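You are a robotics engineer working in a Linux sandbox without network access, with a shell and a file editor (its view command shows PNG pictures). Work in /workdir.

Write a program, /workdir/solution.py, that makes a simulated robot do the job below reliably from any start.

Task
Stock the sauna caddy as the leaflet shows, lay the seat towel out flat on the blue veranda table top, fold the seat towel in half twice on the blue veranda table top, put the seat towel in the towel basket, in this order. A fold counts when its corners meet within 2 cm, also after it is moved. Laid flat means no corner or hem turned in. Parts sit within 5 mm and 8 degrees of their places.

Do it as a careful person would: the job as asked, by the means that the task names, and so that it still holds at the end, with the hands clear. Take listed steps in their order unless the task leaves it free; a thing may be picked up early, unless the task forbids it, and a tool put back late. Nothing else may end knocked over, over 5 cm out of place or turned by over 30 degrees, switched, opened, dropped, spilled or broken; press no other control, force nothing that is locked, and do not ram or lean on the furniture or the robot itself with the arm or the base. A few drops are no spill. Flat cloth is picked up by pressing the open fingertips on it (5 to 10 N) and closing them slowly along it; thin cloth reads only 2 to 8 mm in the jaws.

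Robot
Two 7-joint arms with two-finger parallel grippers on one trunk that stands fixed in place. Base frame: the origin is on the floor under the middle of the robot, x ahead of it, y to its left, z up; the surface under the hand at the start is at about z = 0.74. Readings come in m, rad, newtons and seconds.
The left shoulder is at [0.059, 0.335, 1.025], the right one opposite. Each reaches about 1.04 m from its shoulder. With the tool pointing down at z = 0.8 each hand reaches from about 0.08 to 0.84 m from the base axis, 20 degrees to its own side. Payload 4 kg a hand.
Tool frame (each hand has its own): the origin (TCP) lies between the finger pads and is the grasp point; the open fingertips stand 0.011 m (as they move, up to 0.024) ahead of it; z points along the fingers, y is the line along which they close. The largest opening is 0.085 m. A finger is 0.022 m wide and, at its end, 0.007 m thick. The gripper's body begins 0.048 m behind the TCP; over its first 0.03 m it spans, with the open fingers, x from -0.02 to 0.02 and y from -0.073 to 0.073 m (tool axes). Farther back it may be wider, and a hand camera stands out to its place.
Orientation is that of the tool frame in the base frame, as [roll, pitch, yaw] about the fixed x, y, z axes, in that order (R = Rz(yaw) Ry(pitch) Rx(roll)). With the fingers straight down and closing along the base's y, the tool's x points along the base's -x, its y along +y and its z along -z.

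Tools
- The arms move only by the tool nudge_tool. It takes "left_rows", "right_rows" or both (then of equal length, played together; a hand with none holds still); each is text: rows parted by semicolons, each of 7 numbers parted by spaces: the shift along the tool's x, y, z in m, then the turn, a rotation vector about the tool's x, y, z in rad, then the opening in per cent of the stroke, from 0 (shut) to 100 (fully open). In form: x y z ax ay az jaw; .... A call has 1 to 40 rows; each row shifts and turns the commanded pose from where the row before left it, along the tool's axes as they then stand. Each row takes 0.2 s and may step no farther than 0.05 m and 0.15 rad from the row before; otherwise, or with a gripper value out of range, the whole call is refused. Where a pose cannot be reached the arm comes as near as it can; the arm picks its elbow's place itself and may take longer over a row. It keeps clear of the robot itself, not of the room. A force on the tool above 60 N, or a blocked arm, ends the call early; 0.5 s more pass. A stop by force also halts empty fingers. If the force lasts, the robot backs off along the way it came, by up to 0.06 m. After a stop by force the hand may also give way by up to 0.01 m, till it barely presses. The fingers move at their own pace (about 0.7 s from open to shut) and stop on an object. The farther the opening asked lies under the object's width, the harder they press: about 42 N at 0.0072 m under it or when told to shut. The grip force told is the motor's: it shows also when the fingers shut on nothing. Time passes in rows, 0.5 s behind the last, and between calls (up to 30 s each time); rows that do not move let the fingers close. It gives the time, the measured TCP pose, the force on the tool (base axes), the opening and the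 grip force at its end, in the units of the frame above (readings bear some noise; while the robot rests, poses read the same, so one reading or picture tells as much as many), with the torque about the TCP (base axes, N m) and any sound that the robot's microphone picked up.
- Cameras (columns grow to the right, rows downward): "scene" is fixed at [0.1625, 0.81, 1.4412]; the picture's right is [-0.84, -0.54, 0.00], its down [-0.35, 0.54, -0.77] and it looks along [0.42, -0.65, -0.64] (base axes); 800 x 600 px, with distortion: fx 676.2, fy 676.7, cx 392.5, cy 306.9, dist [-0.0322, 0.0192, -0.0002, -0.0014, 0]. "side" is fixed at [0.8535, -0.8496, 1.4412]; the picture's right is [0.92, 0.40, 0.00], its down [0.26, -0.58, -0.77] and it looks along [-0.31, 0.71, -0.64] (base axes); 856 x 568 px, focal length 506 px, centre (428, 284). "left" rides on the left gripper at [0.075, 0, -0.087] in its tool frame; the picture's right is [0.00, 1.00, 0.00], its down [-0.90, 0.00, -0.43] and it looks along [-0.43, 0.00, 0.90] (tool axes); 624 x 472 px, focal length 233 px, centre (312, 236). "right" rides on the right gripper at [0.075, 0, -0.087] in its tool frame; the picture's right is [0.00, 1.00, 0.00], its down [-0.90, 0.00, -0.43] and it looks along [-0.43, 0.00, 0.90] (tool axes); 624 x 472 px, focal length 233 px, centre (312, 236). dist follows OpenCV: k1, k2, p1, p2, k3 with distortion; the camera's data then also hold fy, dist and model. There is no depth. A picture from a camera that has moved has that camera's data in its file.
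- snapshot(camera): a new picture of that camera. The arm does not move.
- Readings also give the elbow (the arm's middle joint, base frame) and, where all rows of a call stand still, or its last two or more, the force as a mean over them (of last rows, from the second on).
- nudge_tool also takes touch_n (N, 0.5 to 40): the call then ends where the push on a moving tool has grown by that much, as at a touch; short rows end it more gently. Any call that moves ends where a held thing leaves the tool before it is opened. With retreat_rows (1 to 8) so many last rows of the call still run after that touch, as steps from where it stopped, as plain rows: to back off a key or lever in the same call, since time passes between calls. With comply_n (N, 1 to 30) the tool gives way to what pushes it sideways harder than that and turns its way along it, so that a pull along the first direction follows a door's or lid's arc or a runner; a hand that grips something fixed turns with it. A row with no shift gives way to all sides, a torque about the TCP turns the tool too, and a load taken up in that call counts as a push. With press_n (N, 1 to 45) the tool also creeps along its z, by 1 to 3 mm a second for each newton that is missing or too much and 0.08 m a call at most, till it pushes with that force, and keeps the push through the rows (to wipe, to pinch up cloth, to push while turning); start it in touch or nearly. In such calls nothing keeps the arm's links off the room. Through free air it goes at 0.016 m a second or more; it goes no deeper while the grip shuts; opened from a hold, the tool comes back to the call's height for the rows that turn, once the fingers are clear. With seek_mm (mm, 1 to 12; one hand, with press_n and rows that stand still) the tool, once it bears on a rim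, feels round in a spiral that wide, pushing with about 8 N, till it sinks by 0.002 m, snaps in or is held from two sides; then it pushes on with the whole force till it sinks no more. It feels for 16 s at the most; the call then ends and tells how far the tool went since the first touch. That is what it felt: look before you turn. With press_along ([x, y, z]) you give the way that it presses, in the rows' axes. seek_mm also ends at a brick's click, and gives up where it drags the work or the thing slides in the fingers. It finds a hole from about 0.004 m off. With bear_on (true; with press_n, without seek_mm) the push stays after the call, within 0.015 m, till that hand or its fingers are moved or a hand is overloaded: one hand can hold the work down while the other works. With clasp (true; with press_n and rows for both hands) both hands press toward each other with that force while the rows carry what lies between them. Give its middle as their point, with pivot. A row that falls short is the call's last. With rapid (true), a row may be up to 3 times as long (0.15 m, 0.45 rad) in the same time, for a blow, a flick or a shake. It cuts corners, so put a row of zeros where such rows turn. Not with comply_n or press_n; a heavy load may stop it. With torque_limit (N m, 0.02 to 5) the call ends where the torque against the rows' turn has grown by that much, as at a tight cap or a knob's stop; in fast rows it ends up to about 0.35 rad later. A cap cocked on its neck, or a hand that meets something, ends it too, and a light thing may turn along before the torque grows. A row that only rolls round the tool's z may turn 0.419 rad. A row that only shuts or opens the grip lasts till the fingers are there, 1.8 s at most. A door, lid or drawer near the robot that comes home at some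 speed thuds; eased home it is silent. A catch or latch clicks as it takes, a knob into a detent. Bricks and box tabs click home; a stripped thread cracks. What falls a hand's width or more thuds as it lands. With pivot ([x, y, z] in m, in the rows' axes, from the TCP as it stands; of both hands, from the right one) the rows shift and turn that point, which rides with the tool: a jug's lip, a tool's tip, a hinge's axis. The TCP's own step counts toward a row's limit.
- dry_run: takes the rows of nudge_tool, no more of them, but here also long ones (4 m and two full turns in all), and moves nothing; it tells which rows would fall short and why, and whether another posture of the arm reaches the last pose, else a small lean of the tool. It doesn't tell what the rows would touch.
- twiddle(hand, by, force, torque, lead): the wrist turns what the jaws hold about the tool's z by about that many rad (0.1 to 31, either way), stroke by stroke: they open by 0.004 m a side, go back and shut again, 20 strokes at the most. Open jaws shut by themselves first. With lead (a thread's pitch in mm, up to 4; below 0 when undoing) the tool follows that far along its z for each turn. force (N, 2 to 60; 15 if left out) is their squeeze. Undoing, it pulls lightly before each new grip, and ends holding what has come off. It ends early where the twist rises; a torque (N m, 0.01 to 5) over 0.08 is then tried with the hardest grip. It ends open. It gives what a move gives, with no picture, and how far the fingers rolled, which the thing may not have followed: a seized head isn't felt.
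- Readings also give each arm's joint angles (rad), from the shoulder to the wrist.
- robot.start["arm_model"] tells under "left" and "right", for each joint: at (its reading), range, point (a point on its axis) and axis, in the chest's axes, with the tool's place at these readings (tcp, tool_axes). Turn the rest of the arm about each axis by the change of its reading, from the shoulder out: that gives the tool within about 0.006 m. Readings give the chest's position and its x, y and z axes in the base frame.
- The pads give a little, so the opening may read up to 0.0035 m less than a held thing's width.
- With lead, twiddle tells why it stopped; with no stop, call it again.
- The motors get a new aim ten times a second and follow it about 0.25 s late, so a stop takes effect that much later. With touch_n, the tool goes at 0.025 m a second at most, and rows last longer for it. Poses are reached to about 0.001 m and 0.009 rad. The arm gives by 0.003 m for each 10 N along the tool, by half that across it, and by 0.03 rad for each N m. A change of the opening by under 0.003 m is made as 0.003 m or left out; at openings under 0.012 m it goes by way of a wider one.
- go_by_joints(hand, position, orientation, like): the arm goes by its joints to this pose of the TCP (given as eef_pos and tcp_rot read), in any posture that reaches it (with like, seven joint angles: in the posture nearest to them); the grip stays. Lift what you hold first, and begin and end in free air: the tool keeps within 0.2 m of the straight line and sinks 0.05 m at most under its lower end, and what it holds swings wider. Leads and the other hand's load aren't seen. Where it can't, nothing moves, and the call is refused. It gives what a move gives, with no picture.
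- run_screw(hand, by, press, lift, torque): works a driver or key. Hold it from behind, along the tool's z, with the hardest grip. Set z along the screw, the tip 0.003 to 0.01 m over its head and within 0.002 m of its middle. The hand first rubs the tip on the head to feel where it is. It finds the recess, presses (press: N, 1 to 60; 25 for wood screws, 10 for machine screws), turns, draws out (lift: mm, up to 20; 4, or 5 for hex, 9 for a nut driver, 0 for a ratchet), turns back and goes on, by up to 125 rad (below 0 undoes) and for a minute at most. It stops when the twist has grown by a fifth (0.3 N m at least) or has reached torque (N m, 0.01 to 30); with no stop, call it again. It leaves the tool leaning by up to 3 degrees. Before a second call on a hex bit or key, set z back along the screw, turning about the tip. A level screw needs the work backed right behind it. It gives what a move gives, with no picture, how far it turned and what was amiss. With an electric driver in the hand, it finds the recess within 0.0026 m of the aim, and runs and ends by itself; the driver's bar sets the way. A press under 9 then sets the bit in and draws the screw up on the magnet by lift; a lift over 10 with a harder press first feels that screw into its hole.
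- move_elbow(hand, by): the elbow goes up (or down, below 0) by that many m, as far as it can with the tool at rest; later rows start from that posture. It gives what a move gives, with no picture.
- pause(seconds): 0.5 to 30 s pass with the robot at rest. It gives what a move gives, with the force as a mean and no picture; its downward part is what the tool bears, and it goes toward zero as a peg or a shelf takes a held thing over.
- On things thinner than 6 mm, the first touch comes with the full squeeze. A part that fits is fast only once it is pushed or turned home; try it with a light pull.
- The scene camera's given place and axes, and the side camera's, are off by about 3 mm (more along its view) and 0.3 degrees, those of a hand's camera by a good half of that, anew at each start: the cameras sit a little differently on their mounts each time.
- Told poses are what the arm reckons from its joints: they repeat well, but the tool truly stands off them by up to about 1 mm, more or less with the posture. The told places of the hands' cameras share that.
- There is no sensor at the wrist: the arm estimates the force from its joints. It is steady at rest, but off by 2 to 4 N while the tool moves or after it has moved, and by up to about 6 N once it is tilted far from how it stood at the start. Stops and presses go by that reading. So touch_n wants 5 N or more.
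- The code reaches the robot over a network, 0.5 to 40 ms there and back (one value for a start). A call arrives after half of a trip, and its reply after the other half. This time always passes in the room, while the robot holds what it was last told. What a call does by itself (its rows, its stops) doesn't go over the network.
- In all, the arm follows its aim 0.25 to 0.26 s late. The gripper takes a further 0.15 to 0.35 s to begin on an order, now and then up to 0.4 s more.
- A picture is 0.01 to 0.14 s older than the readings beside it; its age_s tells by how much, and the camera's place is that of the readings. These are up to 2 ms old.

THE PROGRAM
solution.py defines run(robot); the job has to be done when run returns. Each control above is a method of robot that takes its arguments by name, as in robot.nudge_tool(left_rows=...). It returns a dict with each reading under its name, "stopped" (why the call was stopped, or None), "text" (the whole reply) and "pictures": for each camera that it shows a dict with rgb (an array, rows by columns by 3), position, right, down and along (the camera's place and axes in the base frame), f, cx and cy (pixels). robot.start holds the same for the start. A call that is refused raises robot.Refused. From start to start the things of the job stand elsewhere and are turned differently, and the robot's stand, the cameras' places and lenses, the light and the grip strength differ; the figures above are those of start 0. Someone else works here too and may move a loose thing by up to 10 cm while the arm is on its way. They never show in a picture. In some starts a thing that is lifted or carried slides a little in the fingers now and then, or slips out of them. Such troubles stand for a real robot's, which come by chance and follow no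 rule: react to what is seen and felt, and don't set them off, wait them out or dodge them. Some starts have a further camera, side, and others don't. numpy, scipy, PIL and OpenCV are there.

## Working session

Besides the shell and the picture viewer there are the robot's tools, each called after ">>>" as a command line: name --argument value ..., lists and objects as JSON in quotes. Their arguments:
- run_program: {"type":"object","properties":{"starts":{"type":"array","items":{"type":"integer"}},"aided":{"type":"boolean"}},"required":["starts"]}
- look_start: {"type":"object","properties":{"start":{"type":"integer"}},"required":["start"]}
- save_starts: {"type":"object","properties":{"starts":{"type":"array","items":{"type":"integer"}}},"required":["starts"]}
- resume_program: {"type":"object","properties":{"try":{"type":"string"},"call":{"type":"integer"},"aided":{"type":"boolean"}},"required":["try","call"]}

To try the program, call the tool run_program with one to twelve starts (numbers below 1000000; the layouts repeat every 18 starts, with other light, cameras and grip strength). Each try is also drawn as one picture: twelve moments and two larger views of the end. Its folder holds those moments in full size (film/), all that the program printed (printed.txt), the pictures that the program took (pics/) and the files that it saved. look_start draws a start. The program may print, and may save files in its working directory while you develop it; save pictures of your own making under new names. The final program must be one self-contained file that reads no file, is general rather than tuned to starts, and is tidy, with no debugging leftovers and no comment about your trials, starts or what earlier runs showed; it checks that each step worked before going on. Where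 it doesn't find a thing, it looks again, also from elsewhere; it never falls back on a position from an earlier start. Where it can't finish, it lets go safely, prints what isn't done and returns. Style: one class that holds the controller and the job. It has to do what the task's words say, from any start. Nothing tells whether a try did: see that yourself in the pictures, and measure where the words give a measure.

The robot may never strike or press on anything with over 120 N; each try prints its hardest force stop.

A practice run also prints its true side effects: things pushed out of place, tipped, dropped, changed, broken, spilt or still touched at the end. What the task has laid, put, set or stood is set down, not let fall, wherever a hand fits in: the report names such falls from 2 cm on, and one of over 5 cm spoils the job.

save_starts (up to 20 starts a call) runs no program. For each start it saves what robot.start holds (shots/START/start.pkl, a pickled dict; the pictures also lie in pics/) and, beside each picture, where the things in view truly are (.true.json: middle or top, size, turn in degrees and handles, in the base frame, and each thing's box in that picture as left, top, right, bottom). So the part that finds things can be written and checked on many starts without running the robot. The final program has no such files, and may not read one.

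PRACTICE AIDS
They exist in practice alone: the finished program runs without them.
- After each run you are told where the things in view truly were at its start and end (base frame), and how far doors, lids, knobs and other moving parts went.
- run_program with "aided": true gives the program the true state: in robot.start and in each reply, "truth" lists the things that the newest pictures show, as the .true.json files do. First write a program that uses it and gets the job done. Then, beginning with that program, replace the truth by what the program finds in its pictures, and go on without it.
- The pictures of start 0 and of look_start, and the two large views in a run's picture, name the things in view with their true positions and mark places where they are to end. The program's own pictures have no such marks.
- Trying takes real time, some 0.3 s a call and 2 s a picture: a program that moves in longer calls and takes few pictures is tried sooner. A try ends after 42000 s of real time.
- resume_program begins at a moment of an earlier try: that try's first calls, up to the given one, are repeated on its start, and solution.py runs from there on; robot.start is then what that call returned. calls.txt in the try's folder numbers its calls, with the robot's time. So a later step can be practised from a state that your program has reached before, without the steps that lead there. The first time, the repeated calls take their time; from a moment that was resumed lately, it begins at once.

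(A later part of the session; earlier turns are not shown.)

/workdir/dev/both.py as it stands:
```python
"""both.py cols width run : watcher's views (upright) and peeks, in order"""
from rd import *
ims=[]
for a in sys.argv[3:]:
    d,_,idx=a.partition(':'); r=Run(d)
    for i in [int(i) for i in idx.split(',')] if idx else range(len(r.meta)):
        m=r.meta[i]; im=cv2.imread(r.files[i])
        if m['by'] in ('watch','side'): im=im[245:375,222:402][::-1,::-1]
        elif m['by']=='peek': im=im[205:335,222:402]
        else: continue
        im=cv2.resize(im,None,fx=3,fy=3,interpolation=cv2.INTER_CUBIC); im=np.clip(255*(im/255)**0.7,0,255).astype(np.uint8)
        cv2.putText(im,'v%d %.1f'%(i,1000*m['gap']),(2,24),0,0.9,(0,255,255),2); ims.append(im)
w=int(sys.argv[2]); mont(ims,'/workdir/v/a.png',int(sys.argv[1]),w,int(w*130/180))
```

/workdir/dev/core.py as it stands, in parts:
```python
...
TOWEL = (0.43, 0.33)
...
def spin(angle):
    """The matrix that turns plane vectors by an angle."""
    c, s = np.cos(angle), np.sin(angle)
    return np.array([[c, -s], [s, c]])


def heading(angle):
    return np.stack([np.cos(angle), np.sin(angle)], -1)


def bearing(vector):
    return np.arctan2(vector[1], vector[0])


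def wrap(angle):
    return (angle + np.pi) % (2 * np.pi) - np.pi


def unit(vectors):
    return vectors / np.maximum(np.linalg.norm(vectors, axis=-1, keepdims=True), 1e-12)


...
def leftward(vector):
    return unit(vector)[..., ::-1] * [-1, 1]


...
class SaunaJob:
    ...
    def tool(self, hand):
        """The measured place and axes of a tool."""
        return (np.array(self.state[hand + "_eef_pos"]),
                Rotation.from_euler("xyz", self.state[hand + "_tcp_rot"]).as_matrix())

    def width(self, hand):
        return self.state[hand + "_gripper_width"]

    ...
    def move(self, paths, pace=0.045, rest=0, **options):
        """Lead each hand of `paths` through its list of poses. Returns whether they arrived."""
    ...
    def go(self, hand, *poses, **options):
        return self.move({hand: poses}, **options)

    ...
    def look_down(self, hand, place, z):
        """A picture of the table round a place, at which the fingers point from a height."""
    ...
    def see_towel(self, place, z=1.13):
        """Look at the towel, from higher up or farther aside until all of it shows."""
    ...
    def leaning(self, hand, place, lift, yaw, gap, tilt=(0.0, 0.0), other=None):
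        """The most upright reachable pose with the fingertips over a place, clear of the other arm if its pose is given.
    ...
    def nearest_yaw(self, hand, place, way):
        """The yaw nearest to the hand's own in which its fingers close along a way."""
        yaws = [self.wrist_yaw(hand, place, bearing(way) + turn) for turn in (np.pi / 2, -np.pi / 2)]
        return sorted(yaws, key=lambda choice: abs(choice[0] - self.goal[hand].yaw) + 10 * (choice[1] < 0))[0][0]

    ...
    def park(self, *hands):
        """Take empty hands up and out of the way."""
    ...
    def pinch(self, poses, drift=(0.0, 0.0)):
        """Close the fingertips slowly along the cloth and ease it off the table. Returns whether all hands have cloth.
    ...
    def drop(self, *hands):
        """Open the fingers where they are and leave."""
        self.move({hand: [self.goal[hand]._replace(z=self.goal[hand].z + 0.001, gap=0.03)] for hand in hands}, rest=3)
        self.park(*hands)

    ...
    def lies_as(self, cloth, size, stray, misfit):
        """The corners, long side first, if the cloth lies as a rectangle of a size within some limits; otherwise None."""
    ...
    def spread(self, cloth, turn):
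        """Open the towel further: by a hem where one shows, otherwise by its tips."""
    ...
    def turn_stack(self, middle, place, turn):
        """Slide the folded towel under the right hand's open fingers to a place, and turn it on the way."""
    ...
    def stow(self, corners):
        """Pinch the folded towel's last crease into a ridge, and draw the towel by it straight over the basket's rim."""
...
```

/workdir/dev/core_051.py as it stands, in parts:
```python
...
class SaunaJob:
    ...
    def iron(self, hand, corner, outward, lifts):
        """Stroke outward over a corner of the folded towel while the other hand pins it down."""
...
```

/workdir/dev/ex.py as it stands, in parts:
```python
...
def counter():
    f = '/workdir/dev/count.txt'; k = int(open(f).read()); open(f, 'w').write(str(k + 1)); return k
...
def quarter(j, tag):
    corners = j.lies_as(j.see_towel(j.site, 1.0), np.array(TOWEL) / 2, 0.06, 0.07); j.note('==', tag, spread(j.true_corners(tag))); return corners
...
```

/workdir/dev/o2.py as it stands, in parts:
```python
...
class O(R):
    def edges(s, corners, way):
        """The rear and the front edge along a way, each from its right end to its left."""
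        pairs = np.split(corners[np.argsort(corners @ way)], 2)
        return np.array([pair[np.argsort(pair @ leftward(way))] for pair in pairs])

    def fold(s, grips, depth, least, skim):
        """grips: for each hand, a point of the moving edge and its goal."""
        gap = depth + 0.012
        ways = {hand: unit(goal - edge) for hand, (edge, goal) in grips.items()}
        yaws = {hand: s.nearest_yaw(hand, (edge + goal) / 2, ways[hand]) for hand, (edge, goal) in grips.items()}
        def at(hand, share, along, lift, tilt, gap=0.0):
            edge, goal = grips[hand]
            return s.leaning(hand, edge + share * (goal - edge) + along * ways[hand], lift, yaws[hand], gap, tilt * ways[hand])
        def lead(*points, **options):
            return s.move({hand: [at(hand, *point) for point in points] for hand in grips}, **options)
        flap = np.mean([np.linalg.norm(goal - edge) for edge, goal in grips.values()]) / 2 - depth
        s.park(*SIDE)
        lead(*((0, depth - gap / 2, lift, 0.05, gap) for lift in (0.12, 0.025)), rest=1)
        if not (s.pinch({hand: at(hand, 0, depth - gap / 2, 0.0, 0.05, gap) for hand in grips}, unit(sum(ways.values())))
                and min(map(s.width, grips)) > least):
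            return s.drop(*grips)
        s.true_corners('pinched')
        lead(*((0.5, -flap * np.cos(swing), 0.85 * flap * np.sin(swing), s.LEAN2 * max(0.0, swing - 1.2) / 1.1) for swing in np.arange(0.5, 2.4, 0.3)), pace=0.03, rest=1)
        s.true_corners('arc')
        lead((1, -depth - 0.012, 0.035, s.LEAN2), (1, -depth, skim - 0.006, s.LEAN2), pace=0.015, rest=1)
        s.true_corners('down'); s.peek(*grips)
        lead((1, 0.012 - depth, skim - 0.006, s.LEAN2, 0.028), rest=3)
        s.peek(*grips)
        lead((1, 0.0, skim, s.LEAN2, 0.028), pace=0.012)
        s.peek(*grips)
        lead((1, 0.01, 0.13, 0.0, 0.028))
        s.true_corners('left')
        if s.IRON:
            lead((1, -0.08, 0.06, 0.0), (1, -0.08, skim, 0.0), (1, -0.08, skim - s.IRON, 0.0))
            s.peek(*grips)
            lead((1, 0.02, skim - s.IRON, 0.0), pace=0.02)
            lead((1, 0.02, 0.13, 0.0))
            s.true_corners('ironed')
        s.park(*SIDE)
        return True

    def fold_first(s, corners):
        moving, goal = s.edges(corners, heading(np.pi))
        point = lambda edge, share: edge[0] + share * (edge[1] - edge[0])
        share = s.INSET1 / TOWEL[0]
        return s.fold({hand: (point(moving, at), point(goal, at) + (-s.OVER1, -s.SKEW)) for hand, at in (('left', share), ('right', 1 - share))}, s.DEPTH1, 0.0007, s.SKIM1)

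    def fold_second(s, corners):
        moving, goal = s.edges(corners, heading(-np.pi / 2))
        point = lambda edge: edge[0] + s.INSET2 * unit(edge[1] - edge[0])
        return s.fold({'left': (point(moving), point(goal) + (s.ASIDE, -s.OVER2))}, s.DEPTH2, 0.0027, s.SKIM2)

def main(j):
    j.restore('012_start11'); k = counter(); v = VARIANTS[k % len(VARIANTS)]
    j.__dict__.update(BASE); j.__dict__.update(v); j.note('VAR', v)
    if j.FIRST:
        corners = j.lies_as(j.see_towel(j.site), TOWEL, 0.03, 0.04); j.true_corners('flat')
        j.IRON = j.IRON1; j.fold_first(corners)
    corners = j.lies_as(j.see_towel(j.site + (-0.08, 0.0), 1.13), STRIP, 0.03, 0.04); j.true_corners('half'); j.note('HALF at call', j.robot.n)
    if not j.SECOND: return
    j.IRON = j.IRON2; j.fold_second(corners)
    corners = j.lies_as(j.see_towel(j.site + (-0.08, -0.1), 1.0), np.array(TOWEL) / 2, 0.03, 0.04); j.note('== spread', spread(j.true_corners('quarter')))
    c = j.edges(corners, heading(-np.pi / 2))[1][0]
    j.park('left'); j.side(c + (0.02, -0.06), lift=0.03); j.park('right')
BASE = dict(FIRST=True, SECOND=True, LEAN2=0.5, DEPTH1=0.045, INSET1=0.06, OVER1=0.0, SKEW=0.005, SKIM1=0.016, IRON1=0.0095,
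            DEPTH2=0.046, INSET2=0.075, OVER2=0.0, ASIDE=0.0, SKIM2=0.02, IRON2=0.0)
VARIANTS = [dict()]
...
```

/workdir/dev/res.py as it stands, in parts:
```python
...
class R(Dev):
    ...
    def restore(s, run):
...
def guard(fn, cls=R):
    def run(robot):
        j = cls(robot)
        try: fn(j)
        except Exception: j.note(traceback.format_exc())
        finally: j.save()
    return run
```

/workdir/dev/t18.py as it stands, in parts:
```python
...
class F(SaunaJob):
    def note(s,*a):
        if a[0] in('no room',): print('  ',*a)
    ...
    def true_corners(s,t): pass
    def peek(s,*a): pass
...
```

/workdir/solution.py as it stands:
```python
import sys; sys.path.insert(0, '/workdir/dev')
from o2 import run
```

View /workdir/v/a.png

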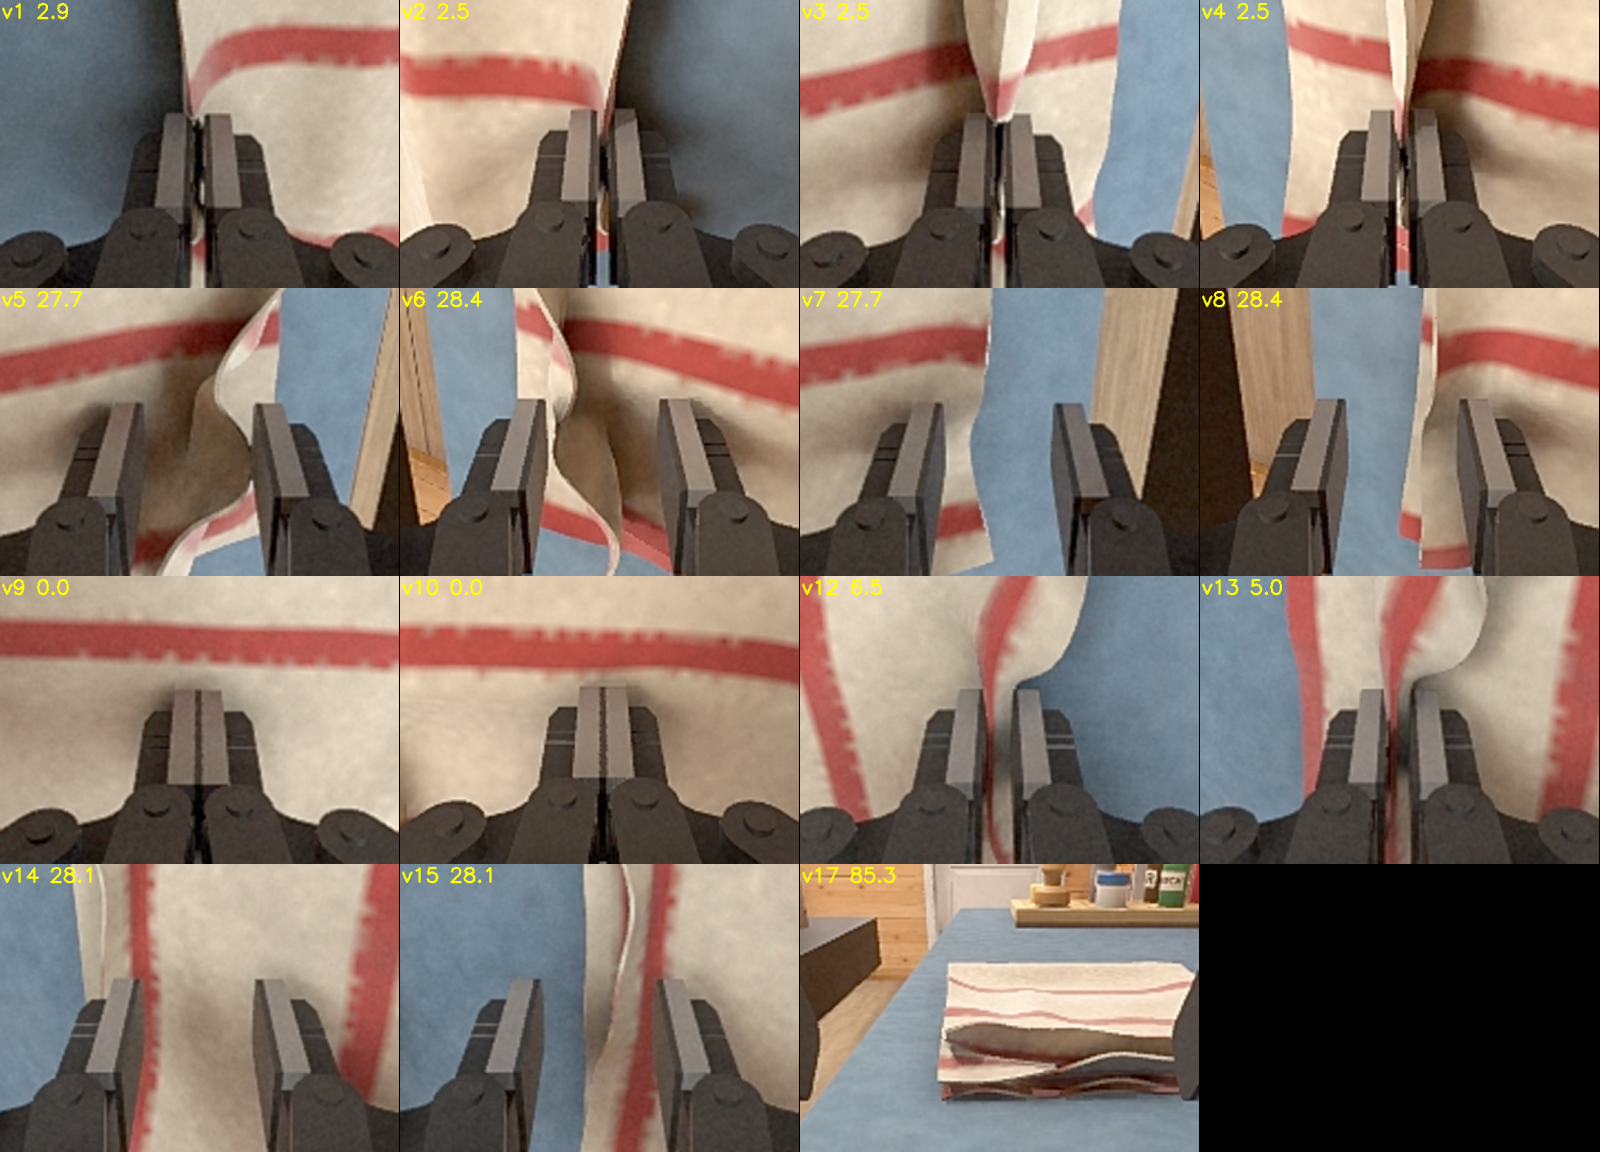

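```bash
cd /workdir/dev
python - <<'E'
import re
t=open('o2.py').read()
a=t.index("        if s.IRON:"); b=t.index("        s.park(*SIDE)\n        return True")
t=t[:a]+t[b:]
t=t.replace("        s.park(*SIDE)\n        return True","        return True")
t=t.replace("    def fold_first(s, corners):",'''    def iron(s, strokes, clear):
        """strokes: for each hand, a point of an edge and the way outward."""
        yaws = {hand: s.nearest_yaw(hand, edge, way) for hand, (edge, way) in strokes.items()}
        def at(hand, gap, lift):
            edge, way = strokes[hand]
            return s.leaning(hand, edge + (gap / 2 - s.PIN) * way, lift, yaws[hand], gap, clear / (gap + 0.007) * way)
        gaps = np.linspace(s.G0, STROKE, 13)
        s.move({hand: [at(hand, gaps[0], lift) for lift in (0.08, 0.03)] for hand in strokes}, rest=1)
        paths = {}
        for hand in strokes:
            s.go(hand, at(hand, gaps[0], -0.004), touch_n=6)
            level = s.tool(hand)[0][2] - at(hand, gaps[0], 0.0).z
            s.note('level', hand, round(level, 4))
            paths[hand] = [at(hand, late, level - s.PRESS)._replace(gap=gap) for late, gap in zip(np.r_[gaps[0], gaps[:-1]], gaps)] + [at(hand, STROKE, level - s.PRESS)]
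        s.peek(*strokes)
        s.move(paths, rest=2)
        s.note('force', [s.state[hand + '_ft_force'] for hand in strokes])
        s.peek(*strokes)
        s.move({hand: [at(hand, STROKE, lift) for lift in (0.03, 0.1)] for hand in strokes})
        s.true_corners('ironed')

    def fold_first(s, corners):''')
t=t.replace("""        return s.fold({hand: (point(moving, at), point(goal, at) + (-s.OVER1, -s.SKEW)) for hand, at in (('left', share), ('right', 1 - share))}, s.DEPTH1, 0.0007, s.SKIM1)
""","""        if s.fold({hand: (point(moving, at), point(goal, at) + (-s.OVER1, -s.SKEW)) for hand, at in (('left', share), ('right', 1 - share))}, s.DEPTH1, 0.0007, s.SKIM1):
            for inset in s.IRON1:
                s.iron({hand: (point(goal, at), unit(goal[0] - moving[0])) for hand, at in (('left', inset / TOWEL[0]), ('right', 1 - inset / TOWEL[0]))}, s.CLEAR1)
        s.park(*SIDE)
""")
t=t.replace("""        point = lambda edge: edge[0] + s.INSET2 * unit(edge[1] - edge[0])
        return s.fold({'left': (point(moving), point(goal) + (s.ASIDE, -s.OVER2))}, s.DEPTH2, 0.0027, s.SKIM2)
""","""        point = lambda edge, inset=s.INSET2: edge[0] + inset * unit(edge[1] - edge[0])
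        if s.fold({'left': (point(moving), point(goal) + (s.ASIDE, -s.OVER2))}, s.DEPTH2, 0.0027, s.SKIM2):
            for inset in s.IRON2:
                s.iron({'left': (point(goal, inset), unit(goal[0] - moving[0]))}, s.CLEAR2)
        s.park(*SIDE)
""")
t=t.replace("j.IRON = j.IRON1; ","").replace("j.IRON = j.IRON2; ","")
t=t.replace("""j.park('right')
BASE""","""j.park('right'); j.note('QUARTER at call', j.robot.n)
    if not j.STOW: return
    crease, way = heading(0.0), heading(j.basket[2] - np.pi / 2)
    for k in range(3):
        across = leftward(corners[1] - corners[0] + corners[2] - corners[3])
        swerve = wrap(bearing(way) - bearing(across * np.sign(across @ crease)))
        place, crease = j.basket[:2] - 0.255 * way, way
        if abs(swerve) < 0.09 and np.linalg.norm(corners.mean(0) - place) < 0.012: break
        j.note('turn', round(swerve, 2), corners.mean(0) - place); j.turn_stack(corners.mean(0), place, swerve)
        corners = j.lies_as(j.see_towel(place, 1.0), np.array(TOWEL) / 2, 0.03, 0.04); j.note('== turned', spread(j.true_corners('turned')))
    j.note('STAGED at call', j.robot.n)
    j.stow(corners); j.look_down('right', j.basket[:2], 0.95); j.note('== stowed', spread(j.true_corners('stowed')))
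BASE""")
t=t.replace("IRON1=0.0095,","IRON1=[0.03], CLEAR1=0.004, PIN=0.07, G0=0.014, PRESS=0.002, STOW=True,").replace("IRON2=0.0","IRON2=[0.025], CLEAR2=0.006, DEPTH3=0.05, LIFT3=0.062")
open('o2.py','w').write(t)
E
cat /tmp/f2.py; python -u /tmp/f2.py o2 2>&1 | tail -30; echo 0 > count.txt
```

```text
import sys,os,importlib; sys.path.insert(0,'/workdir/dev'); os.chdir('/tmp')
from fake import *
import res
res.R.true_corners=lambda s,*a: np.array([[324,-54,741],[326,-56,756],[653,-54,760],[660,-50,747]])/1000
res.R.save=lambda s:None
res.R.see_towel=lambda s,p,z=1: np.array(p)
res.R.lies_as=lambda s,p,size,*a: np.roll(p+SQUARE*np.array(size)[::-1],-1,0)
k=open('/workdir/dev/count.txt').read()
m=importlib.import_module(sys.argv[1]); m.run(Fake())
open('/workdir/dev/count.txt','w').write(k)
print(''.join(open('log.txt').readlines()[5:])[-1800:]); os._exit(0)
[0 v-1 t0 r0] VAR {}
[3 v-1 t0 r0] touch left [ 0.639  0.18   0.761  1.586 -0.     0.05   0.057] -0.006
[4 v-1 t0 r0] touch right [ 0.639 -0.13   0.761 -1.556 -0.    -0.05   0.057] -0.006
[5 v-1 t0 r0] shut [(0.005, [0.0, 0.0, 0.0]), (0.005, [0.0, 0.0, 0.0])]
[6 v-1 t0 r0] eased [0.005, 0.005]
[21 v7 t0 r1] level left -0.004
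[22 v7 t0 r1] level right -0.004
[25 v9 t0 r1] force [[0.0, 0.0, 0.0], [0.0, 0.0, 0.0]]
[29 v11 t0 r1] HALF at call 29
[32 v11 t0 r1] touch left [ 0.402  0.224  0.761  0.     0.    -0.05   0.058] -0.006
[33 v11 t0 r1] shut [(0.005, [0.0, 0.0, 0.0])]
[34 v11 t0 r1] eased [0.005]
[45 v15 t0 r1] level left -0.004
[47 v16 t0 r1] force [[0.0, 0.0, 0.0]]
[50 v17 t0 r1] == spread 336
[56 v18 t0 r1] QUARTER at call 56
[56 v18 t0 r1] turn -1.98 [-0.2288  0.1162]
[61 v18 t0 r1] == turned 336
[61 v18 t0 r1] turn 1.16 [0. 0.]
[66 v18 t0 r1] == turned 336
[66 v18 t0 r1] turn 1.16 [0. 0.]
[71 v18 t0 r1] == turned 336
[71 v18 t0 r1] STAGED at call 71
[71 v18 t0 r1] STEP stow
[74 v18 t0 r1] touch right [ 0.646 -0.282  0.761 -0.413 -0.     0.07   0.062] -0.006
[75 v18 t0 r1] shut [(0.005, [0.0, 0.0, 0.0])]
[76 v18 t0 r1] eased [0.005]
[84 v21 t0 r1] == stowed 336
```

>>> resume_program --try "015_start11" --call 224 --aided true

```text
start 11: the program ran to its end; ended at 544 s after 100 calls; force stops 0; side effects: none; picture: runs/060_start11/film.png
truly, at the start (base frame, m): sauna caddy middle [0.518, 0.431, 0.751], turned -89.0 degrees; brown scent bottle middle [0.473, 0.252, 0.785], turned -10.0 degrees; green scent bottle middle [0.456, 0.054, 0.785], turned 76.0 degrees; grey scent bottle middle [0.583, 0.138, 0.785], turned 20.0 degrees; foot balm pot middle [0.299, 0.191, 0.766], turned 135.0 degrees; round yellow soap middle [0.364, 0.019, 0.758], turned -65.0 degrees; round bath brush middle [0.482, 0.181, 0.773], turned -59.0 degrees; berry cordial can middle [0.591, 0.212, 0.786], turned 46.0 degrees; berry cordial can middle [0.641, -0.006, 0.786], turned 26.0 degrees; seat towel middle [0.446, -0.115, 0.759], its own corners [[0.456, -0.01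, 0.741], [0.511, -0.158, 0.741], [0.392, -0.23, 0.742], [0.347, -0.063, 0.756]], 27% lying open; blue veranda table top top [0.62, -0.05, 0.74], turned -90.0 degrees; towel basket top [0.538, -0.43, 0.745], turned -114.0 degrees; towel basket middle [0.538, -0.43, 0.76], turned -114.0 degrees; sauna caddy leaflet middle [0.83, 0.223, 0.873], turned -95.0 degrees
truly, at the end (base frame, m): sauna caddy middle [0.518, 0.431, 0.751], turned -89.0 degrees; brown scent bottle middle [0.561, 0.468, 0.793], turned -92.0 degrees; green scent bottle middle [0.563, 0.397, 0.793], turned 136.0 degrees; grey scent bottle middle [0.483, 0.466, 0.793], turned 19.0 degrees; foot balm pot middle [0.484, 0.395, 0.774], turned 135.0 degrees; round yellow soap middle [0.405, 0.463, 0.766], turned -65.0 degrees; round bath brush middle [0.407, 0.393, 0.781], turned -59.0 degrees; berry cordial can middle [0.639, 0.399, 0.794], turned 39.0 degrees; berry cordial can middle [0.637, 0.47, 0.794], turned 25.0 degrees; seat towel middle [0.537, -0.425, 0.75], its own corners [[0.465, -0.309, 0.755], [0.508, -0.3, 0.759], [0.484, -0.32, 0.747], [0.458, -0.311, 0.747]], 28% lying open; blue veranda table top top [0.62, -0.05, 0.74], turned -90.0 degrees; towel basket top [0.538, -0.43, 0.745], turned -114.0 degrees; towel basket middle [0.538, -0.43, 0.76], turned -114.0 degrees
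```

```bash
cd /workdir; tail -n +6 runs/060_start11/log.txt | cut -c1-200; cd dev; python both.py 6 280 '060*'
```

```text
[0 v-1 t392 r0] VAR {}
[2 v0 t393 r2] sheet [ 5. -0. -1.  4.] stray 5.3 area 1.018
[3 v0 t393 r3] C flat [[320, 268, 3], [321, -161, 9], [653, -158, 8], [655, 273, 3]] 0.751
[6 v0 t401 r11] touch left [ 0.64   0.214  0.761  1.607 -0.     0.05   0.057] 0.0
[7 v0 t403 r16] touch right [ 0.639 -0.099  0.761 -1.547  0.    -0.05   0.057] -0.0001
[8 v0 t406 r30] shut [(0.0025, [2.8, 0.2, 6.0]), (0.0025, [4.5, -0.7, 5.5])]
[9 v0 t409 r42] eased [0.0025, 0.0025]
[12 v2 t409 r45] C pinched [[320, 268, 3], [321, -162, 9], [638, -134, 22], [613, 252, 53]] 0.794
[14 v2 t412 r61] C arc [[320, 268, 3], [321, -162, 9], [441, -135, 80], [405, 238, 111]] 0.852
[16 v2 t414 r72] C down [[322, 269, 4], [321, -162, 9], [390, -144, 20], [376, 238, 52]] 0.793
[26 v8 t419 r91] C left [[321, 269, 3], [318, -162, 8], [321, -156, 10], [323, 258, 17]] 0.758
[28 v8 t423 r97] level left 0.0021
[29 v8 t425 r104] level right 0.0016
[32 v10 t429 r122] force [[1.0, 1.2, 3.1], [3.3, -1.2, 4.4]]
[36 v12 t430 r127] C ironed [[317, 266, 4], [316, -162, 7], [316, -155, 8], [317, 260, 11]] 0.754
[39 v13 t436 r132] sheet [ 9. -0.  0.  1.] stray 5.3 area 1.028
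[40 v13 t436 r133] C half [[317, 266, 4], [316, -162, 7], [316, -155, 8], [317, 260, 11]] 0.754
[40 v13 t436 r133] HALF at call 40
[43 v13 t443 r142] touch left [ 0.4    0.254  0.761 -0.016 -0.    -0.05   0.058] 0.0001
[44 v13 t446 r159] shut [(0.0076, [1.7, 3.6, 11.5])]
[45 v13 t448 r174] eased [0.0047]
[47 v14 t448 r176] C pinched [[346, 267, 0], [318, -156, 7], [319, -150, 8], [345, 261, 21]] 0.794
[49 v14 t452 r196] C arc [[375, -32, 67], [318, -156, 6], [319, -150, 8], [363, -16, 93]] 0.884
[51 v14 t455 r209] C down [[358, -69, 11], [318, -156, 8], [320, -151, 9], [343, -80, 37]] 0.793
[58 v17 t459 r227] C left [[310, -157, 20], [317, -157, 0], [318, -151, 4], [312, -174, 0]] 0.768
[60 v17 t463 r233] level left 0.0038
[62 v18 t467 r252] force [[1.0, 2.5, 3.3]]
[65 v19 t469 r259] C ironed [[304, -180, 9], [319, -171, 0], [320, -164, 3], [312, -189, 0]] 0.759
[68 v20 t476 r265] sheet [14.  2. 10. 13.] stray 12.1 area 1.113
[69 v20 t476 r266] C quarter [[304, -180, 9], [319, -171, 0], [320, -164, 3], [312, -189, 0]] 0.759
[69 v20 t476 r266] == spread 26
[75 v21 t501 r287] QUARTER at call 75
[75 v21 t501 r287] turn -1.96 [-0.2395  0.1163]
[82 v22 t520 r330] sheet [12.  6. 15. 13.] stray 17.7 area 1.132
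[83 v22 t520 r331] C turned [[577, -65, 9], [579, -82, 0], [585, -85, 4], [565, -70, 0]] 0.759
[83 v22 t520 r331] == turned 25
[83 v22 t520 r331] STAGED at call 83
[83 v22 t520 r331] STEP stow
[86 v22 t528 r342] touch right [ 0.617 -0.252  0.761 -0.413  0.     0.07   0.062] 0.0001
[87 v22 t531 r376] shut [(0.0079, [-1.1, -3.6, 9.6])]
[88 v22 t534 r402] eased [0.0032]
[90 v23 t534 r404] C pinched [[583, -55, 9], [585, -72, 0], [591, -76, 3], [571, -60, 0]] 0.782
[92 v23 t537 r420] C rim [[521, -188, 7], [528, -198, 0], [532, -202, 3], [509, -192, 1]] 0.834
[95 v24 t540 r439] C in [[465, -309, 14], [508, -300, 18], [484, -320, 6], [458, -311, 6]] 0.787
[100 v25 t544 r453] C stowed [[465, -309, 14], [508, -300, 18], [484, -320, 6], [458, -311, 6]] 0.779
[100 v25 t544 r453] == stowed 52
```

View /workdir/v/a.png

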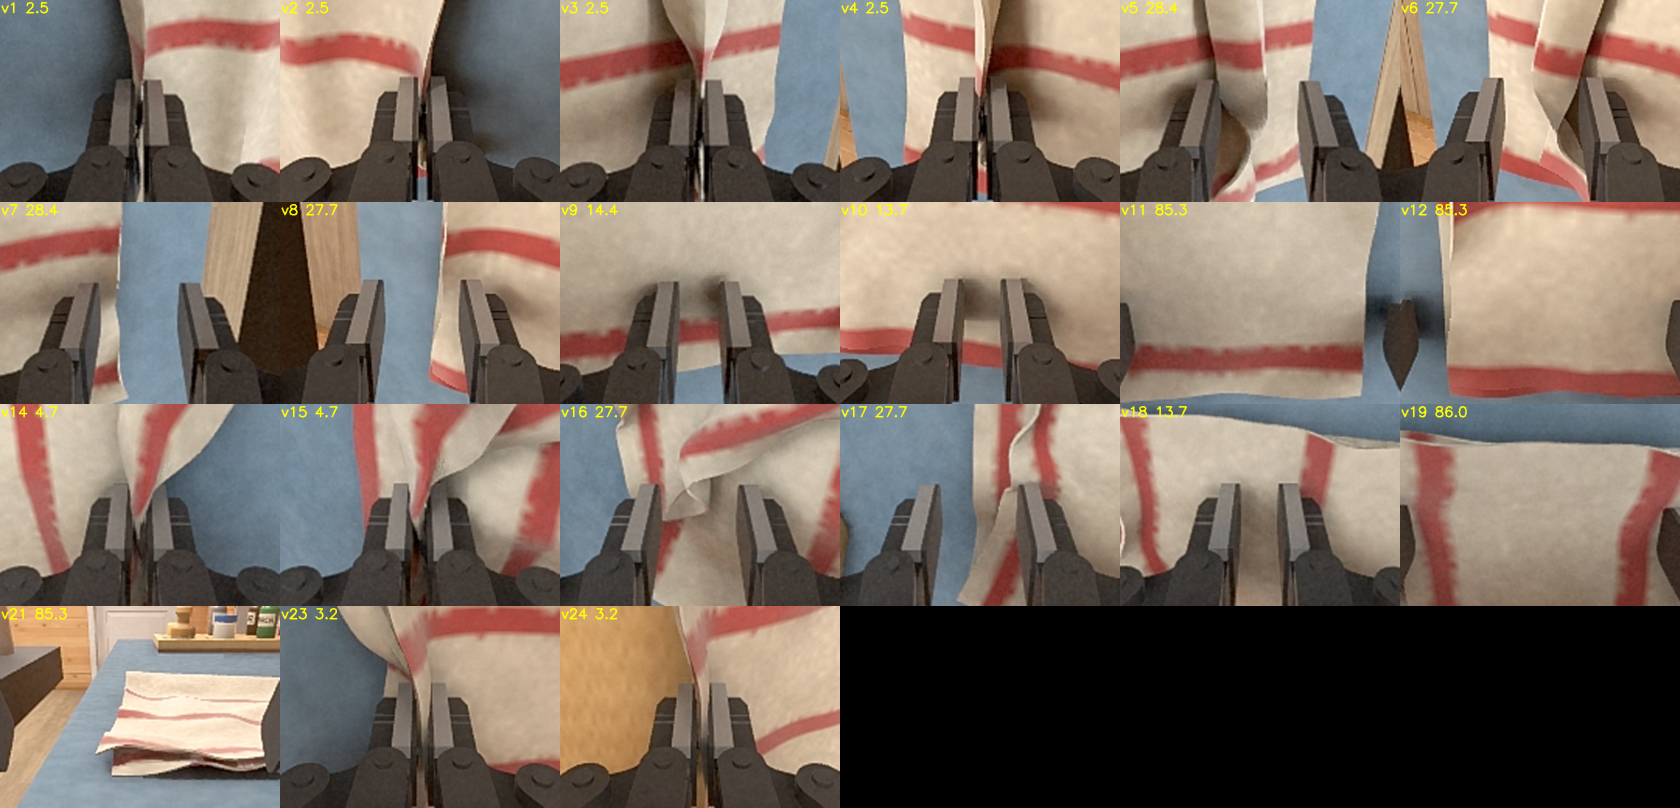

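```bash
cd /workdir
for d in runs/056*; do grep -A9 "STEP stow" $d/log.txt | grep -E "eased|shut|C " | cut -d']' -f2- | cut -c1-120 | sed "s|^|${d#runs/056_} |"; done
```

```text
start16  shut [(0.0053, [-1.8, -0.9, 15.3])]
start16  eased [0.0037]
start16  C pinched [[325, -102, 11], [323, -75, 0], [316, -107, 3], [363, -91, 0]] 0.786
start16  C rim [[353, -228, 10], [357, -201, 0], [345, -231, 2], [393, -222, 0]] 0.838
start16  C in [[397, -337, 15], [412, -314, 20], [385, -336, 7], [424, -327, 6]] 0.788
start16  C stowed [[399, -337, 15], [415, -314, 5], [387, -337, 6], [427, -329, 6]] 0.789
start2  shut [(0.0128, [1.1, -5.5, 10.0])]
start2  eased [0.0128]
start2  C pinched [[439, -63, 11], [435, -52, 0], [447, -51, 4], [453, -54, 2]] 0.777
start2  C rim [[429, -206, 10], [427, -190, 1], [438, -178, 4], [444, -181, 2]] 0.829
start2  C in [[441, -325, 13], [446, -306, 14], [459, -297, 24], [462, -298, 19]] 0.781
start2  C stowed [[442, -328, 13], [446, -310, 13], [458, -297, 14], [462, -297, 12]] 0.768
start4  shut [(0.0129, [-0.7, -0.7, 10.3])]
start4  eased [0.0117]
start4  C pinched [[498, -30, 17], [473, -10, 9], [475, -12, 0], [494, -25, 1]] 0.776
start4  C rim [[458, -171, 15], [434, -150, 9], [436, -149, 0], [456, -161, 2]] 0.823
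start4  C in [[426, -292, 18], [406, -267, 14], [410, -265, 6], [436, -275, 9]] 0.778
start4  C stowed [[425, -292, 18], [406, -267, 15], [411, -265, 5], [436, -275, 9]] 0.778
start5  shut [(0.0068, [0.1, -2.9, 10.8])]
start5  eased [0.003]
start5  C pinched [[338, -25, 0], [386, -57, 4], [367, -30, 0], [353, -28, 5]] 0.783
start5  C rim [[358, -153, 2], [405, -191, 5], [385, -156, 0], [372, -156, 8]] 0.835
start5  C in [[396, -266, 5], [426, -316, 9], [421, -269, 5], [411, -267, 12]] 0.787
start5  C stowed [[396, -267, 5], [427, -318, 9], [422, -270, 5], [412, -268, 12]] 0.781
start6  shut [(0.004, [-1.4, -0.2, 13.3])]
start6  eased [0.0036]
start6  C pinched [[390, -90, 0], [380, -99, 0], [387, -59, 7], [410, -82, 17]] 0.784
start6  C rim [[418, -202, 2], [408, -218, 0], [416, -185, 9], [436, -204, 11]] 0.834
start6  C in [[463, -294, 10], [452, -312, 5], [461, -295, 17], [480, -325, 20]] 0.785
start6  C stowed [[464, -294, 11], [452, -312, 5], [462, -295, 17], [480, -321, 21]] 0.777
```

```bash
cd /workdir/dev
python - <<'E'
t=open('o2.py').read()
a=t.index("        lead((1, -depth - 0.012, 0.035, s.LEAN2)"); b=t.index("        return True\n")
t=t[:a]+'''        lead((1, -depth - 0.012, 0.035, lean), (1, -depth, skim - 0.006, lean), pace=0.015, rest=1)
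        s.true_corners('down'); s.peek(*grips)
        lead((1, plough[0] - depth, skim - 0.006, lean, 0.028), rest=3)
        s.true_corners('open'); s.peek(*grips)
        lead(*((1, along - depth, skim + lift, lean, 0.028) for along, lift in plough[1:]), pace=0.012)
        s.peek(*grips)
        lead((1, plough[-1][0] - depth, 0.1, 0.0, 0.028))
        s.true_corners('left')
'''+t[b:]
t=t.replace("def fold(s, grips, depth, least, skim):","def fold(s, grips, depth, least, skim, lean, plough):").replace("s.LEAN2 * max(0.0, swing - 1.2)","lean * max(0.0, swing - 1.2)")
t=t.replace("0.0007, s.SKIM1)","0.0007, s.SKIM1, s.LEAN1, s.PLOUGH1)").replace("0.0027, s.SKIM2)","0.0027, s.SKIM2, s.LEAN2, s.PLOUGH2)")
t=t.replace("def iron(s, strokes, clear):","def iron(s, strokes, clear, pin, hump=0.0):")
t=t.replace("return s.leaning(hand, edge + (gap / 2 - s.PIN) * way, lift, yaws[hand], gap, clear / (gap + 0.007) * way)",
 "rise = clear + hump * np.interp(gap + 0.007 - pin, (-0.07, -0.04, -0.025, 0.0), (0, 1, 1, 0))\n            return s.leaning(hand, edge + (gap / 2 - pin) * way, lift, yaws[hand], gap, rise / (gap + 0.007) * way)")
t=t.replace("for inset in s.IRON1:","for inset, *how in s.IRON1:").replace("}, s.CLEAR1)","}, s.CLEAR1, *how)").replace("for inset in s.IRON2:","for inset, *how in s.IRON2:").replace("}, s.CLEAR2)","}, s.CLEAR2, *how)")
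a=t.index("    c = j.edges(corners, heading(-np.pi / 2))"); b=t.index("    if not j.STOW")
t=t[:a]+"    j.note('QUARTER at call', j.robot.n)\n"+t[b:]
t=t[:t.index("BASE = ")]+'''BASE = dict(FIRST=False, SECOND=True, STOW=False, G0=0.014, PRESS=0.002, DEPTH3=0.05, LIFT3=0.062,
            LEAN1=0.5, DEPTH1=0.045, INSET1=0.06, OVER1=0.0, SKEW=0.005, SKIM1=0.016, IRON1=[(0.03, 0.07)], CLEAR1=0.004, PLOUGH1=[0.012, (0.045, 0.0)],
            LEAN2=0.5, DEPTH2=0.046, INSET2=0.075, OVER2=0.0, ASIDE=0.008, SKIM2=0.02, IRON2=[(0.025, 0.07)], CLEAR2=0.006, PLOUGH2=[0.012, (0.046, 0.0)])
VARIANTS = [dict(PLOUGH2=[0.004, (0.004, 0.03)], IRON2=[(0.075, 0.1, 0.012), (0.03, 0.075)]),
            dict(PLOUGH2=[0.012, (0.04, 0.02)], IRON2=[(0.05, 0.078, 0.006)]),
            dict(OVER2=-0.012)]
run = guard(main, O)
'''
open('o2.py','w').write(t)
E
python -u /tmp/f2.py o2 2>&1 | tail -8; echo 0 > count.txt; sed -n 262,267p ../runs/060_start11/calls.txt | cut -c1-150
```

```text
[3 v-1 t0 r0] touch left [ 0.403  0.224  0.761  0.019  0.    -0.05   0.058] -0.006
[4 v-1 t0 r0] shut [(0.005, [0.0, 0.0, 0.0])]
[5 v-1 t0 r0] eased [0.005]
[16 v3 t0 r0] level left -0.004
[18 v4 t0 r0] force [[0.0, 0.0, 0.0]]
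[21 v5 t0 r0] == spread 336
[21 v5 t0 r0] QUARTER at call 21

262 435.8 s nudge_tool
263 435.8 s snapshot
264 436.0 s snapshot
265 438.3 s nudge_tool
266 440.8 s nudge_tool
267 442.7 s nudge_tool
```

>>> resume_program --try "060_start11" --call 264 --aided true

```text
start 11: the program ran to its end; ended at 486 s after 40 calls; force stops 0; side effects: none; picture: runs/061_start11/film.png
truly, at the start (base frame, m): sauna caddy middle [0.518, 0.431, 0.751], turned -89.0 degrees; brown scent bottle middle [0.473, 0.252, 0.785], turned -10.0 degrees; green scent bottle middle [0.456, 0.054, 0.785], turned 76.0 degrees; grey scent bottle middle [0.583, 0.138, 0.785], turned 20.0 degrees; foot balm pot middle [0.299, 0.191, 0.766], turned 135.0 degrees; round yellow soap middle [0.364, 0.019, 0.758], turned -65.0 degrees; round bath brush middle [0.482, 0.181, 0.773], turned -59.0 degrees; berry cordial can middle [0.591, 0.212, 0.786], turned 46.0 degrees; berry cordial can middle [0.641, -0.006, 0.786], turned 26.0 degrees; seat towel middle [0.446, -0.115, 0.759], its own corners [[0.456, -0.01, 0.741], [0.511, -0.158, 0.741], [0.392, -0.23, 0.742], [0.347, -0.063, 0.756]], 27% lying open; blue veranda table top top [0.62, -0.05, 0.74], turned -90.0 degrees; towel basket top [0.538, -0.43, 0.745], turned -114.0 degrees; towel basket middle [0.538, -0.43, 0.76], turned -114.0 degrees; sauna caddy leaflet middle [0.83, 0.223, 0.873], turned -95.0 degrees
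truly, at the end (base frame, m): sauna caddy middle [0.518, 0.431, 0.751], turned -89.0 degrees; brown scent bottle middle [0.561, 0.468, 0.793], turned -92.0 degrees; green scent bottle middle [0.563, 0.397, 0.793], turned 136.0 degrees; grey scent bottle middle [0.483, 0.466, 0.793], turned 19.0 degrees; foot balm pot middle [0.484, 0.395, 0.774], turned 135.0 degrees; round yellow soap middle [0.405, 0.463, 0.766], turned -65.0 degrees; round bath brush middle [0.407, 0.393, 0.781], turned -59.0 degrees; berry cordial can middle [0.639, 0.399, 0.794], turned 39.0 degrees; berry cordial can middle [0.637, 0.47, 0.794], turned 25.0 degrees; seat towel middle [0.398, -0.055, 0.744], its own corners [[0.318, -0.151, 0.758], [0.317, -0.158, 0.741], [0.318, -0.151, 0.745], [0.322, -0.165, 0.75]], 25% lying open; blue veranda table top top [0.62, -0.05, 0.74], turned -90.0 degrees; towel basket top [0.538, -0.43, 0.745], turned -114.0 degrees; towel basket middle [0.538, -0.43, 0.76], turned -114.0 degrees
```

```bash
cd /workdir; tail -n +6 runs/061_start11/log.txt | cut -c1-200; cd dev; python both.py 5 300 '061*'
```

```text
[0 v-1 t436 r0] VAR {'PLOUGH2': [0.004, (0.004, 0.03)], 'IRON2': [(0.075, 0.1, 0.012), (0.03, 0.075)]}
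[2 v0 t437 r2] sheet [ 9. -0.  1.  1.] stray 5.2 area 1.028
[3 v0 t437 r3] C half [[317, 266, 4], [316, -162, 7], [316, -155, 8], [317, 260, 11]] 0.754
[3 v0 t437 r3] HALF at call 3
[6 v0 t444 r15] touch left [ 0.4    0.254  0.761  0.003  0.    -0.05   0.058] 0.0002
[7 v0 t447 r40] shut [(0.0101, [1.1, 2.5, 12.1])]
[8 v0 t450 r62] eased [0.004]
[10 v1 t450 r65] C pinched [[339, 266, 0], [318, -158, 7], [319, -152, 8], [333, 261, 17]] 0.783
[12 v1 t454 r96] C arc [[354, -28, 77], [318, -158, 7], [319, -152, 8], [337, -22, 106]] 0.878
[14 v1 t456 r117] C down [[346, -75, 5], [318, -159, 7], [319, -153, 9], [333, -87, 33]] 0.786
[17 v2 t458 r129] C open [[321, -149, 25], [317, -159, 2], [318, -153, 5], [322, -166, 9]] 0.766
[22 v4 t461 r135] C left [[321, -149, 25], [317, -159, 2], [318, -153, 5], [322, -166, 9]] 0.766
[24 v4 t464 r145] level left 0.0035
[26 v5 t468 r175] force [[1.0, 1.5, 5.5]]
[29 v6 t470 r182] C ironed [[322, -148, 25], [318, -158, 2], [319, -152, 5], [324, -165, 8]] 0.766
[31 v6 t473 r191] level left 0.0039
[33 v7 t477 r224] force [[0.3, 2.1, 3.7]]
[36 v8 t479 r232] C ironed [[318, -151, 17], [317, -158, 0], [318, -151, 4], [322, -165, 9]] 0.761
[39 v9 t486 r240] sheet [5. 4. 9. 1.] stray 6.6 area 1.067
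[40 v9 t486 r241] C quarter [[318, -151, 17], [317, -158, 0], [318, -151, 4], [322, -165, 9]] 0.761
[40 v9 t486 r241] == spread 18
[40 v9 t486 r241] QUARTER at call 40
```

View /workdir/v/a.png

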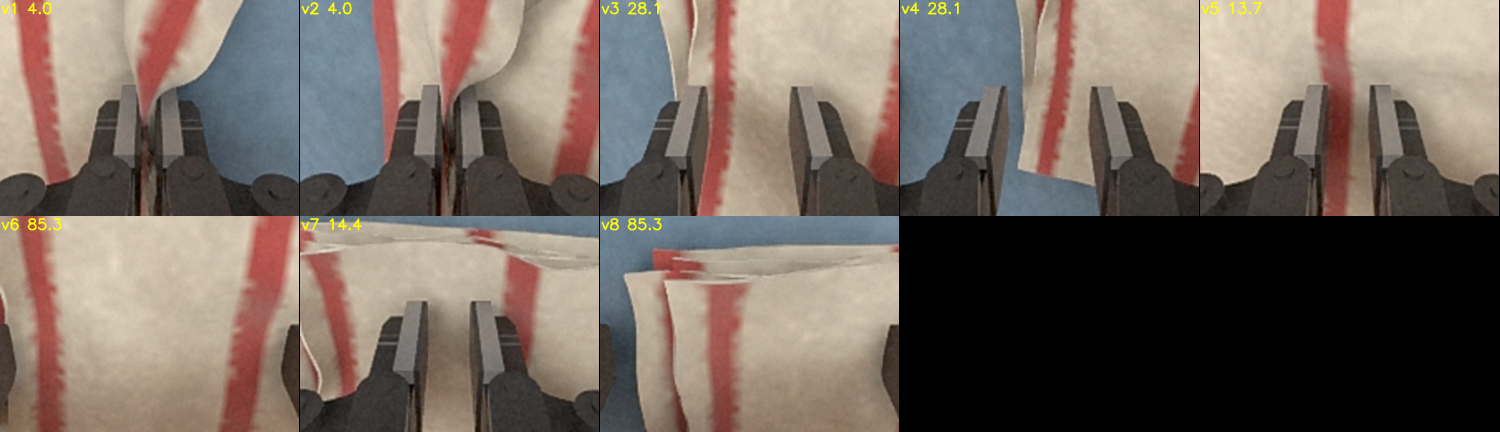

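```bash
cd /workdir/dev
cat > cp.py <<'E'
"""stow by the corner cluster"""
from o2 import *
import o2
class P(O):
    def stow(s, corners):
        hand = 'right'
        k = int(np.argmin(corners.sum(1)))
        tip, middle = corners[k], corners.mean(0)
        long, short = sorted((corners[k] - corners[k - 1], corners[k] - corners[(k + 1) % 4]), key=lambda side: -np.linalg.norm(side))
        long, short = unit(long), unit(short)
        out = unit(s.OUT[0] * long + s.OUT[1] * short)
        gap = s.DEPTH3 + 0.012
        edge = tip - s.INSET3[0] * long - s.INSET3[1] * short
        place = edge - (s.DEPTH3 - gap / 2) * out
        drift = -out * s.DRIFT
        yaw = s.nearest_yaw(hand, place, out)
        pose = s.leaning(hand, place, 0.0, yaw, gap, s.TILT3 * drift)
        s.park('left')
        s.go(hand, *(pose._replace(z=pose.z + lift) for lift in (0.1, 0.025)), rest=1); s.peek(hand)
        if not s.pinch({hand: pose}, drift): return s.drop(hand)
        s.true_corners('pinched')
        grip = place + gap / 2 * drift
        way = unit(grip - (2 * middle - tip)); length = np.linalg.norm(grip - (2 * middle - tip))
        s.go(hand, s.leaning(hand, grip - 0.02 * way, 0.06, yaw, 0.0), pace=0.015, rest=1)
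        s.note('w', s.width(hand)); s.true_corners('lifted'); s.peek(hand)
        turn = min((wrap(s.basket[2] + half * np.pi - bearing(long)) for half in (0, 1)), key=abs)
        end, along = s.basket[:2] + spin(turn) @ (grip - middle), spin(turn) @ way
        s.go(hand, s.leaning(hand, grip - 0.1 * way, 0.18, yaw, 0.0), s.leaning(hand, middle, length + 0.07, yaw, 0.0), pace=0.03, rest=2)
        s.note('w', s.width(hand)); s.true_corners('hung')
        at = lambda back, lift, gap=0.0: s.leaning(hand, end - back * along, lift + 0.005, yaw + turn, gap)
        s.go(hand, at(length + s.BACK, length + 0.07), pace=0.025, rest=4); s.true_corners('over')
        s.go(hand, at(length + s.BACK - 0.005, length + 0.012), at(length - 0.045, length - 0.012), at(0.1, 0.13), pace=0.02); s.true_corners('landing')
        s.go(hand, at(0.02, 0.025), at(0.0, 0.008), pace=0.02, rest=1); s.true_corners('down'); s.peek(hand)
        s.go(hand, at(-0.012, 0.009, 0.036), rest=3); s.peek(hand)
        s.go(hand, at(-0.012, 0.1, 0.036)); s.peek(hand)
def main(j):
    j.restore('012_start11'); k = counter(); v = VARIANTS[k % len(VARIANTS)]
    j.__dict__.update(o2.BASE); j.__dict__.update(BASE); j.__dict__.update(v); j.note('VAR', v)
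    corners = j.lies_as(j.see_towel(j.site + (-0.08, -0.1), 1.0), np.array(TOWEL) / 2, 0.03, 0.04); j.true_corners('quarter')
    j.stow(corners); j.look_down('right', j.basket[:2], 0.95); j.note('== stowed', spread(j.true_corners('stowed')))
BASE = dict(OUT=(1, 1), INSET3=(0.0, 0.0), DEPTH3=0.065, DRIFT=1, TILT3=0.06, BACK=0.0)
VARIANTS = [dict(), dict(OUT=(1, 0), INSET3=(0, 0.025), DEPTH3=0.055), dict(OUT=(1, -1), INSET3=(0.035, 0.035), DEPTH3=0.05, DRIFT=0)]
run = guard(main, P)
E
python - <<'E'
t=open('cp.py').read()
t=t.replace("place = edge - (s.DEPTH3 - gap / 2) * out","place = edge - (s.DEPTH3 - gap / 2) * out * s.DRIFT")
open('cp.py','w').write(t)
E
grep -n "^def spin" -A4 core.py; python -u /tmp/f2.py cp 2>&1 | tail -8; echo 0 > count.txt; sed -i 's/from o2/from cp/' ../solution.py
```

```text
79:def spin(angle):
80-    """The matrix that turns plane vectors by an angle."""
81-    c, s = np.cos(angle), np.sin(angle)
82-    return np.array([[c, -s], [s, c]])
83-
[0 v-1 t0 r0] VAR {'OUT': (1, 0), 'INSET3': (0, 0.025), 'DEPTH3': 0.055}
[4 v0 t0 r0] touch right [ 0.352 -0.162  0.759  0.     0.     0.06   0.067] -0.006
[5 v0 t0 r0] shut [(0.005, [0.0, 0.0, 0.0])]
[6 v0 t0 r0] eased [0.005]
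[8 v1 t0 r0] w 0.005
[10 v2 t0 r0] w 0.005
[20 v6 t0 r0] == stowed 336
```

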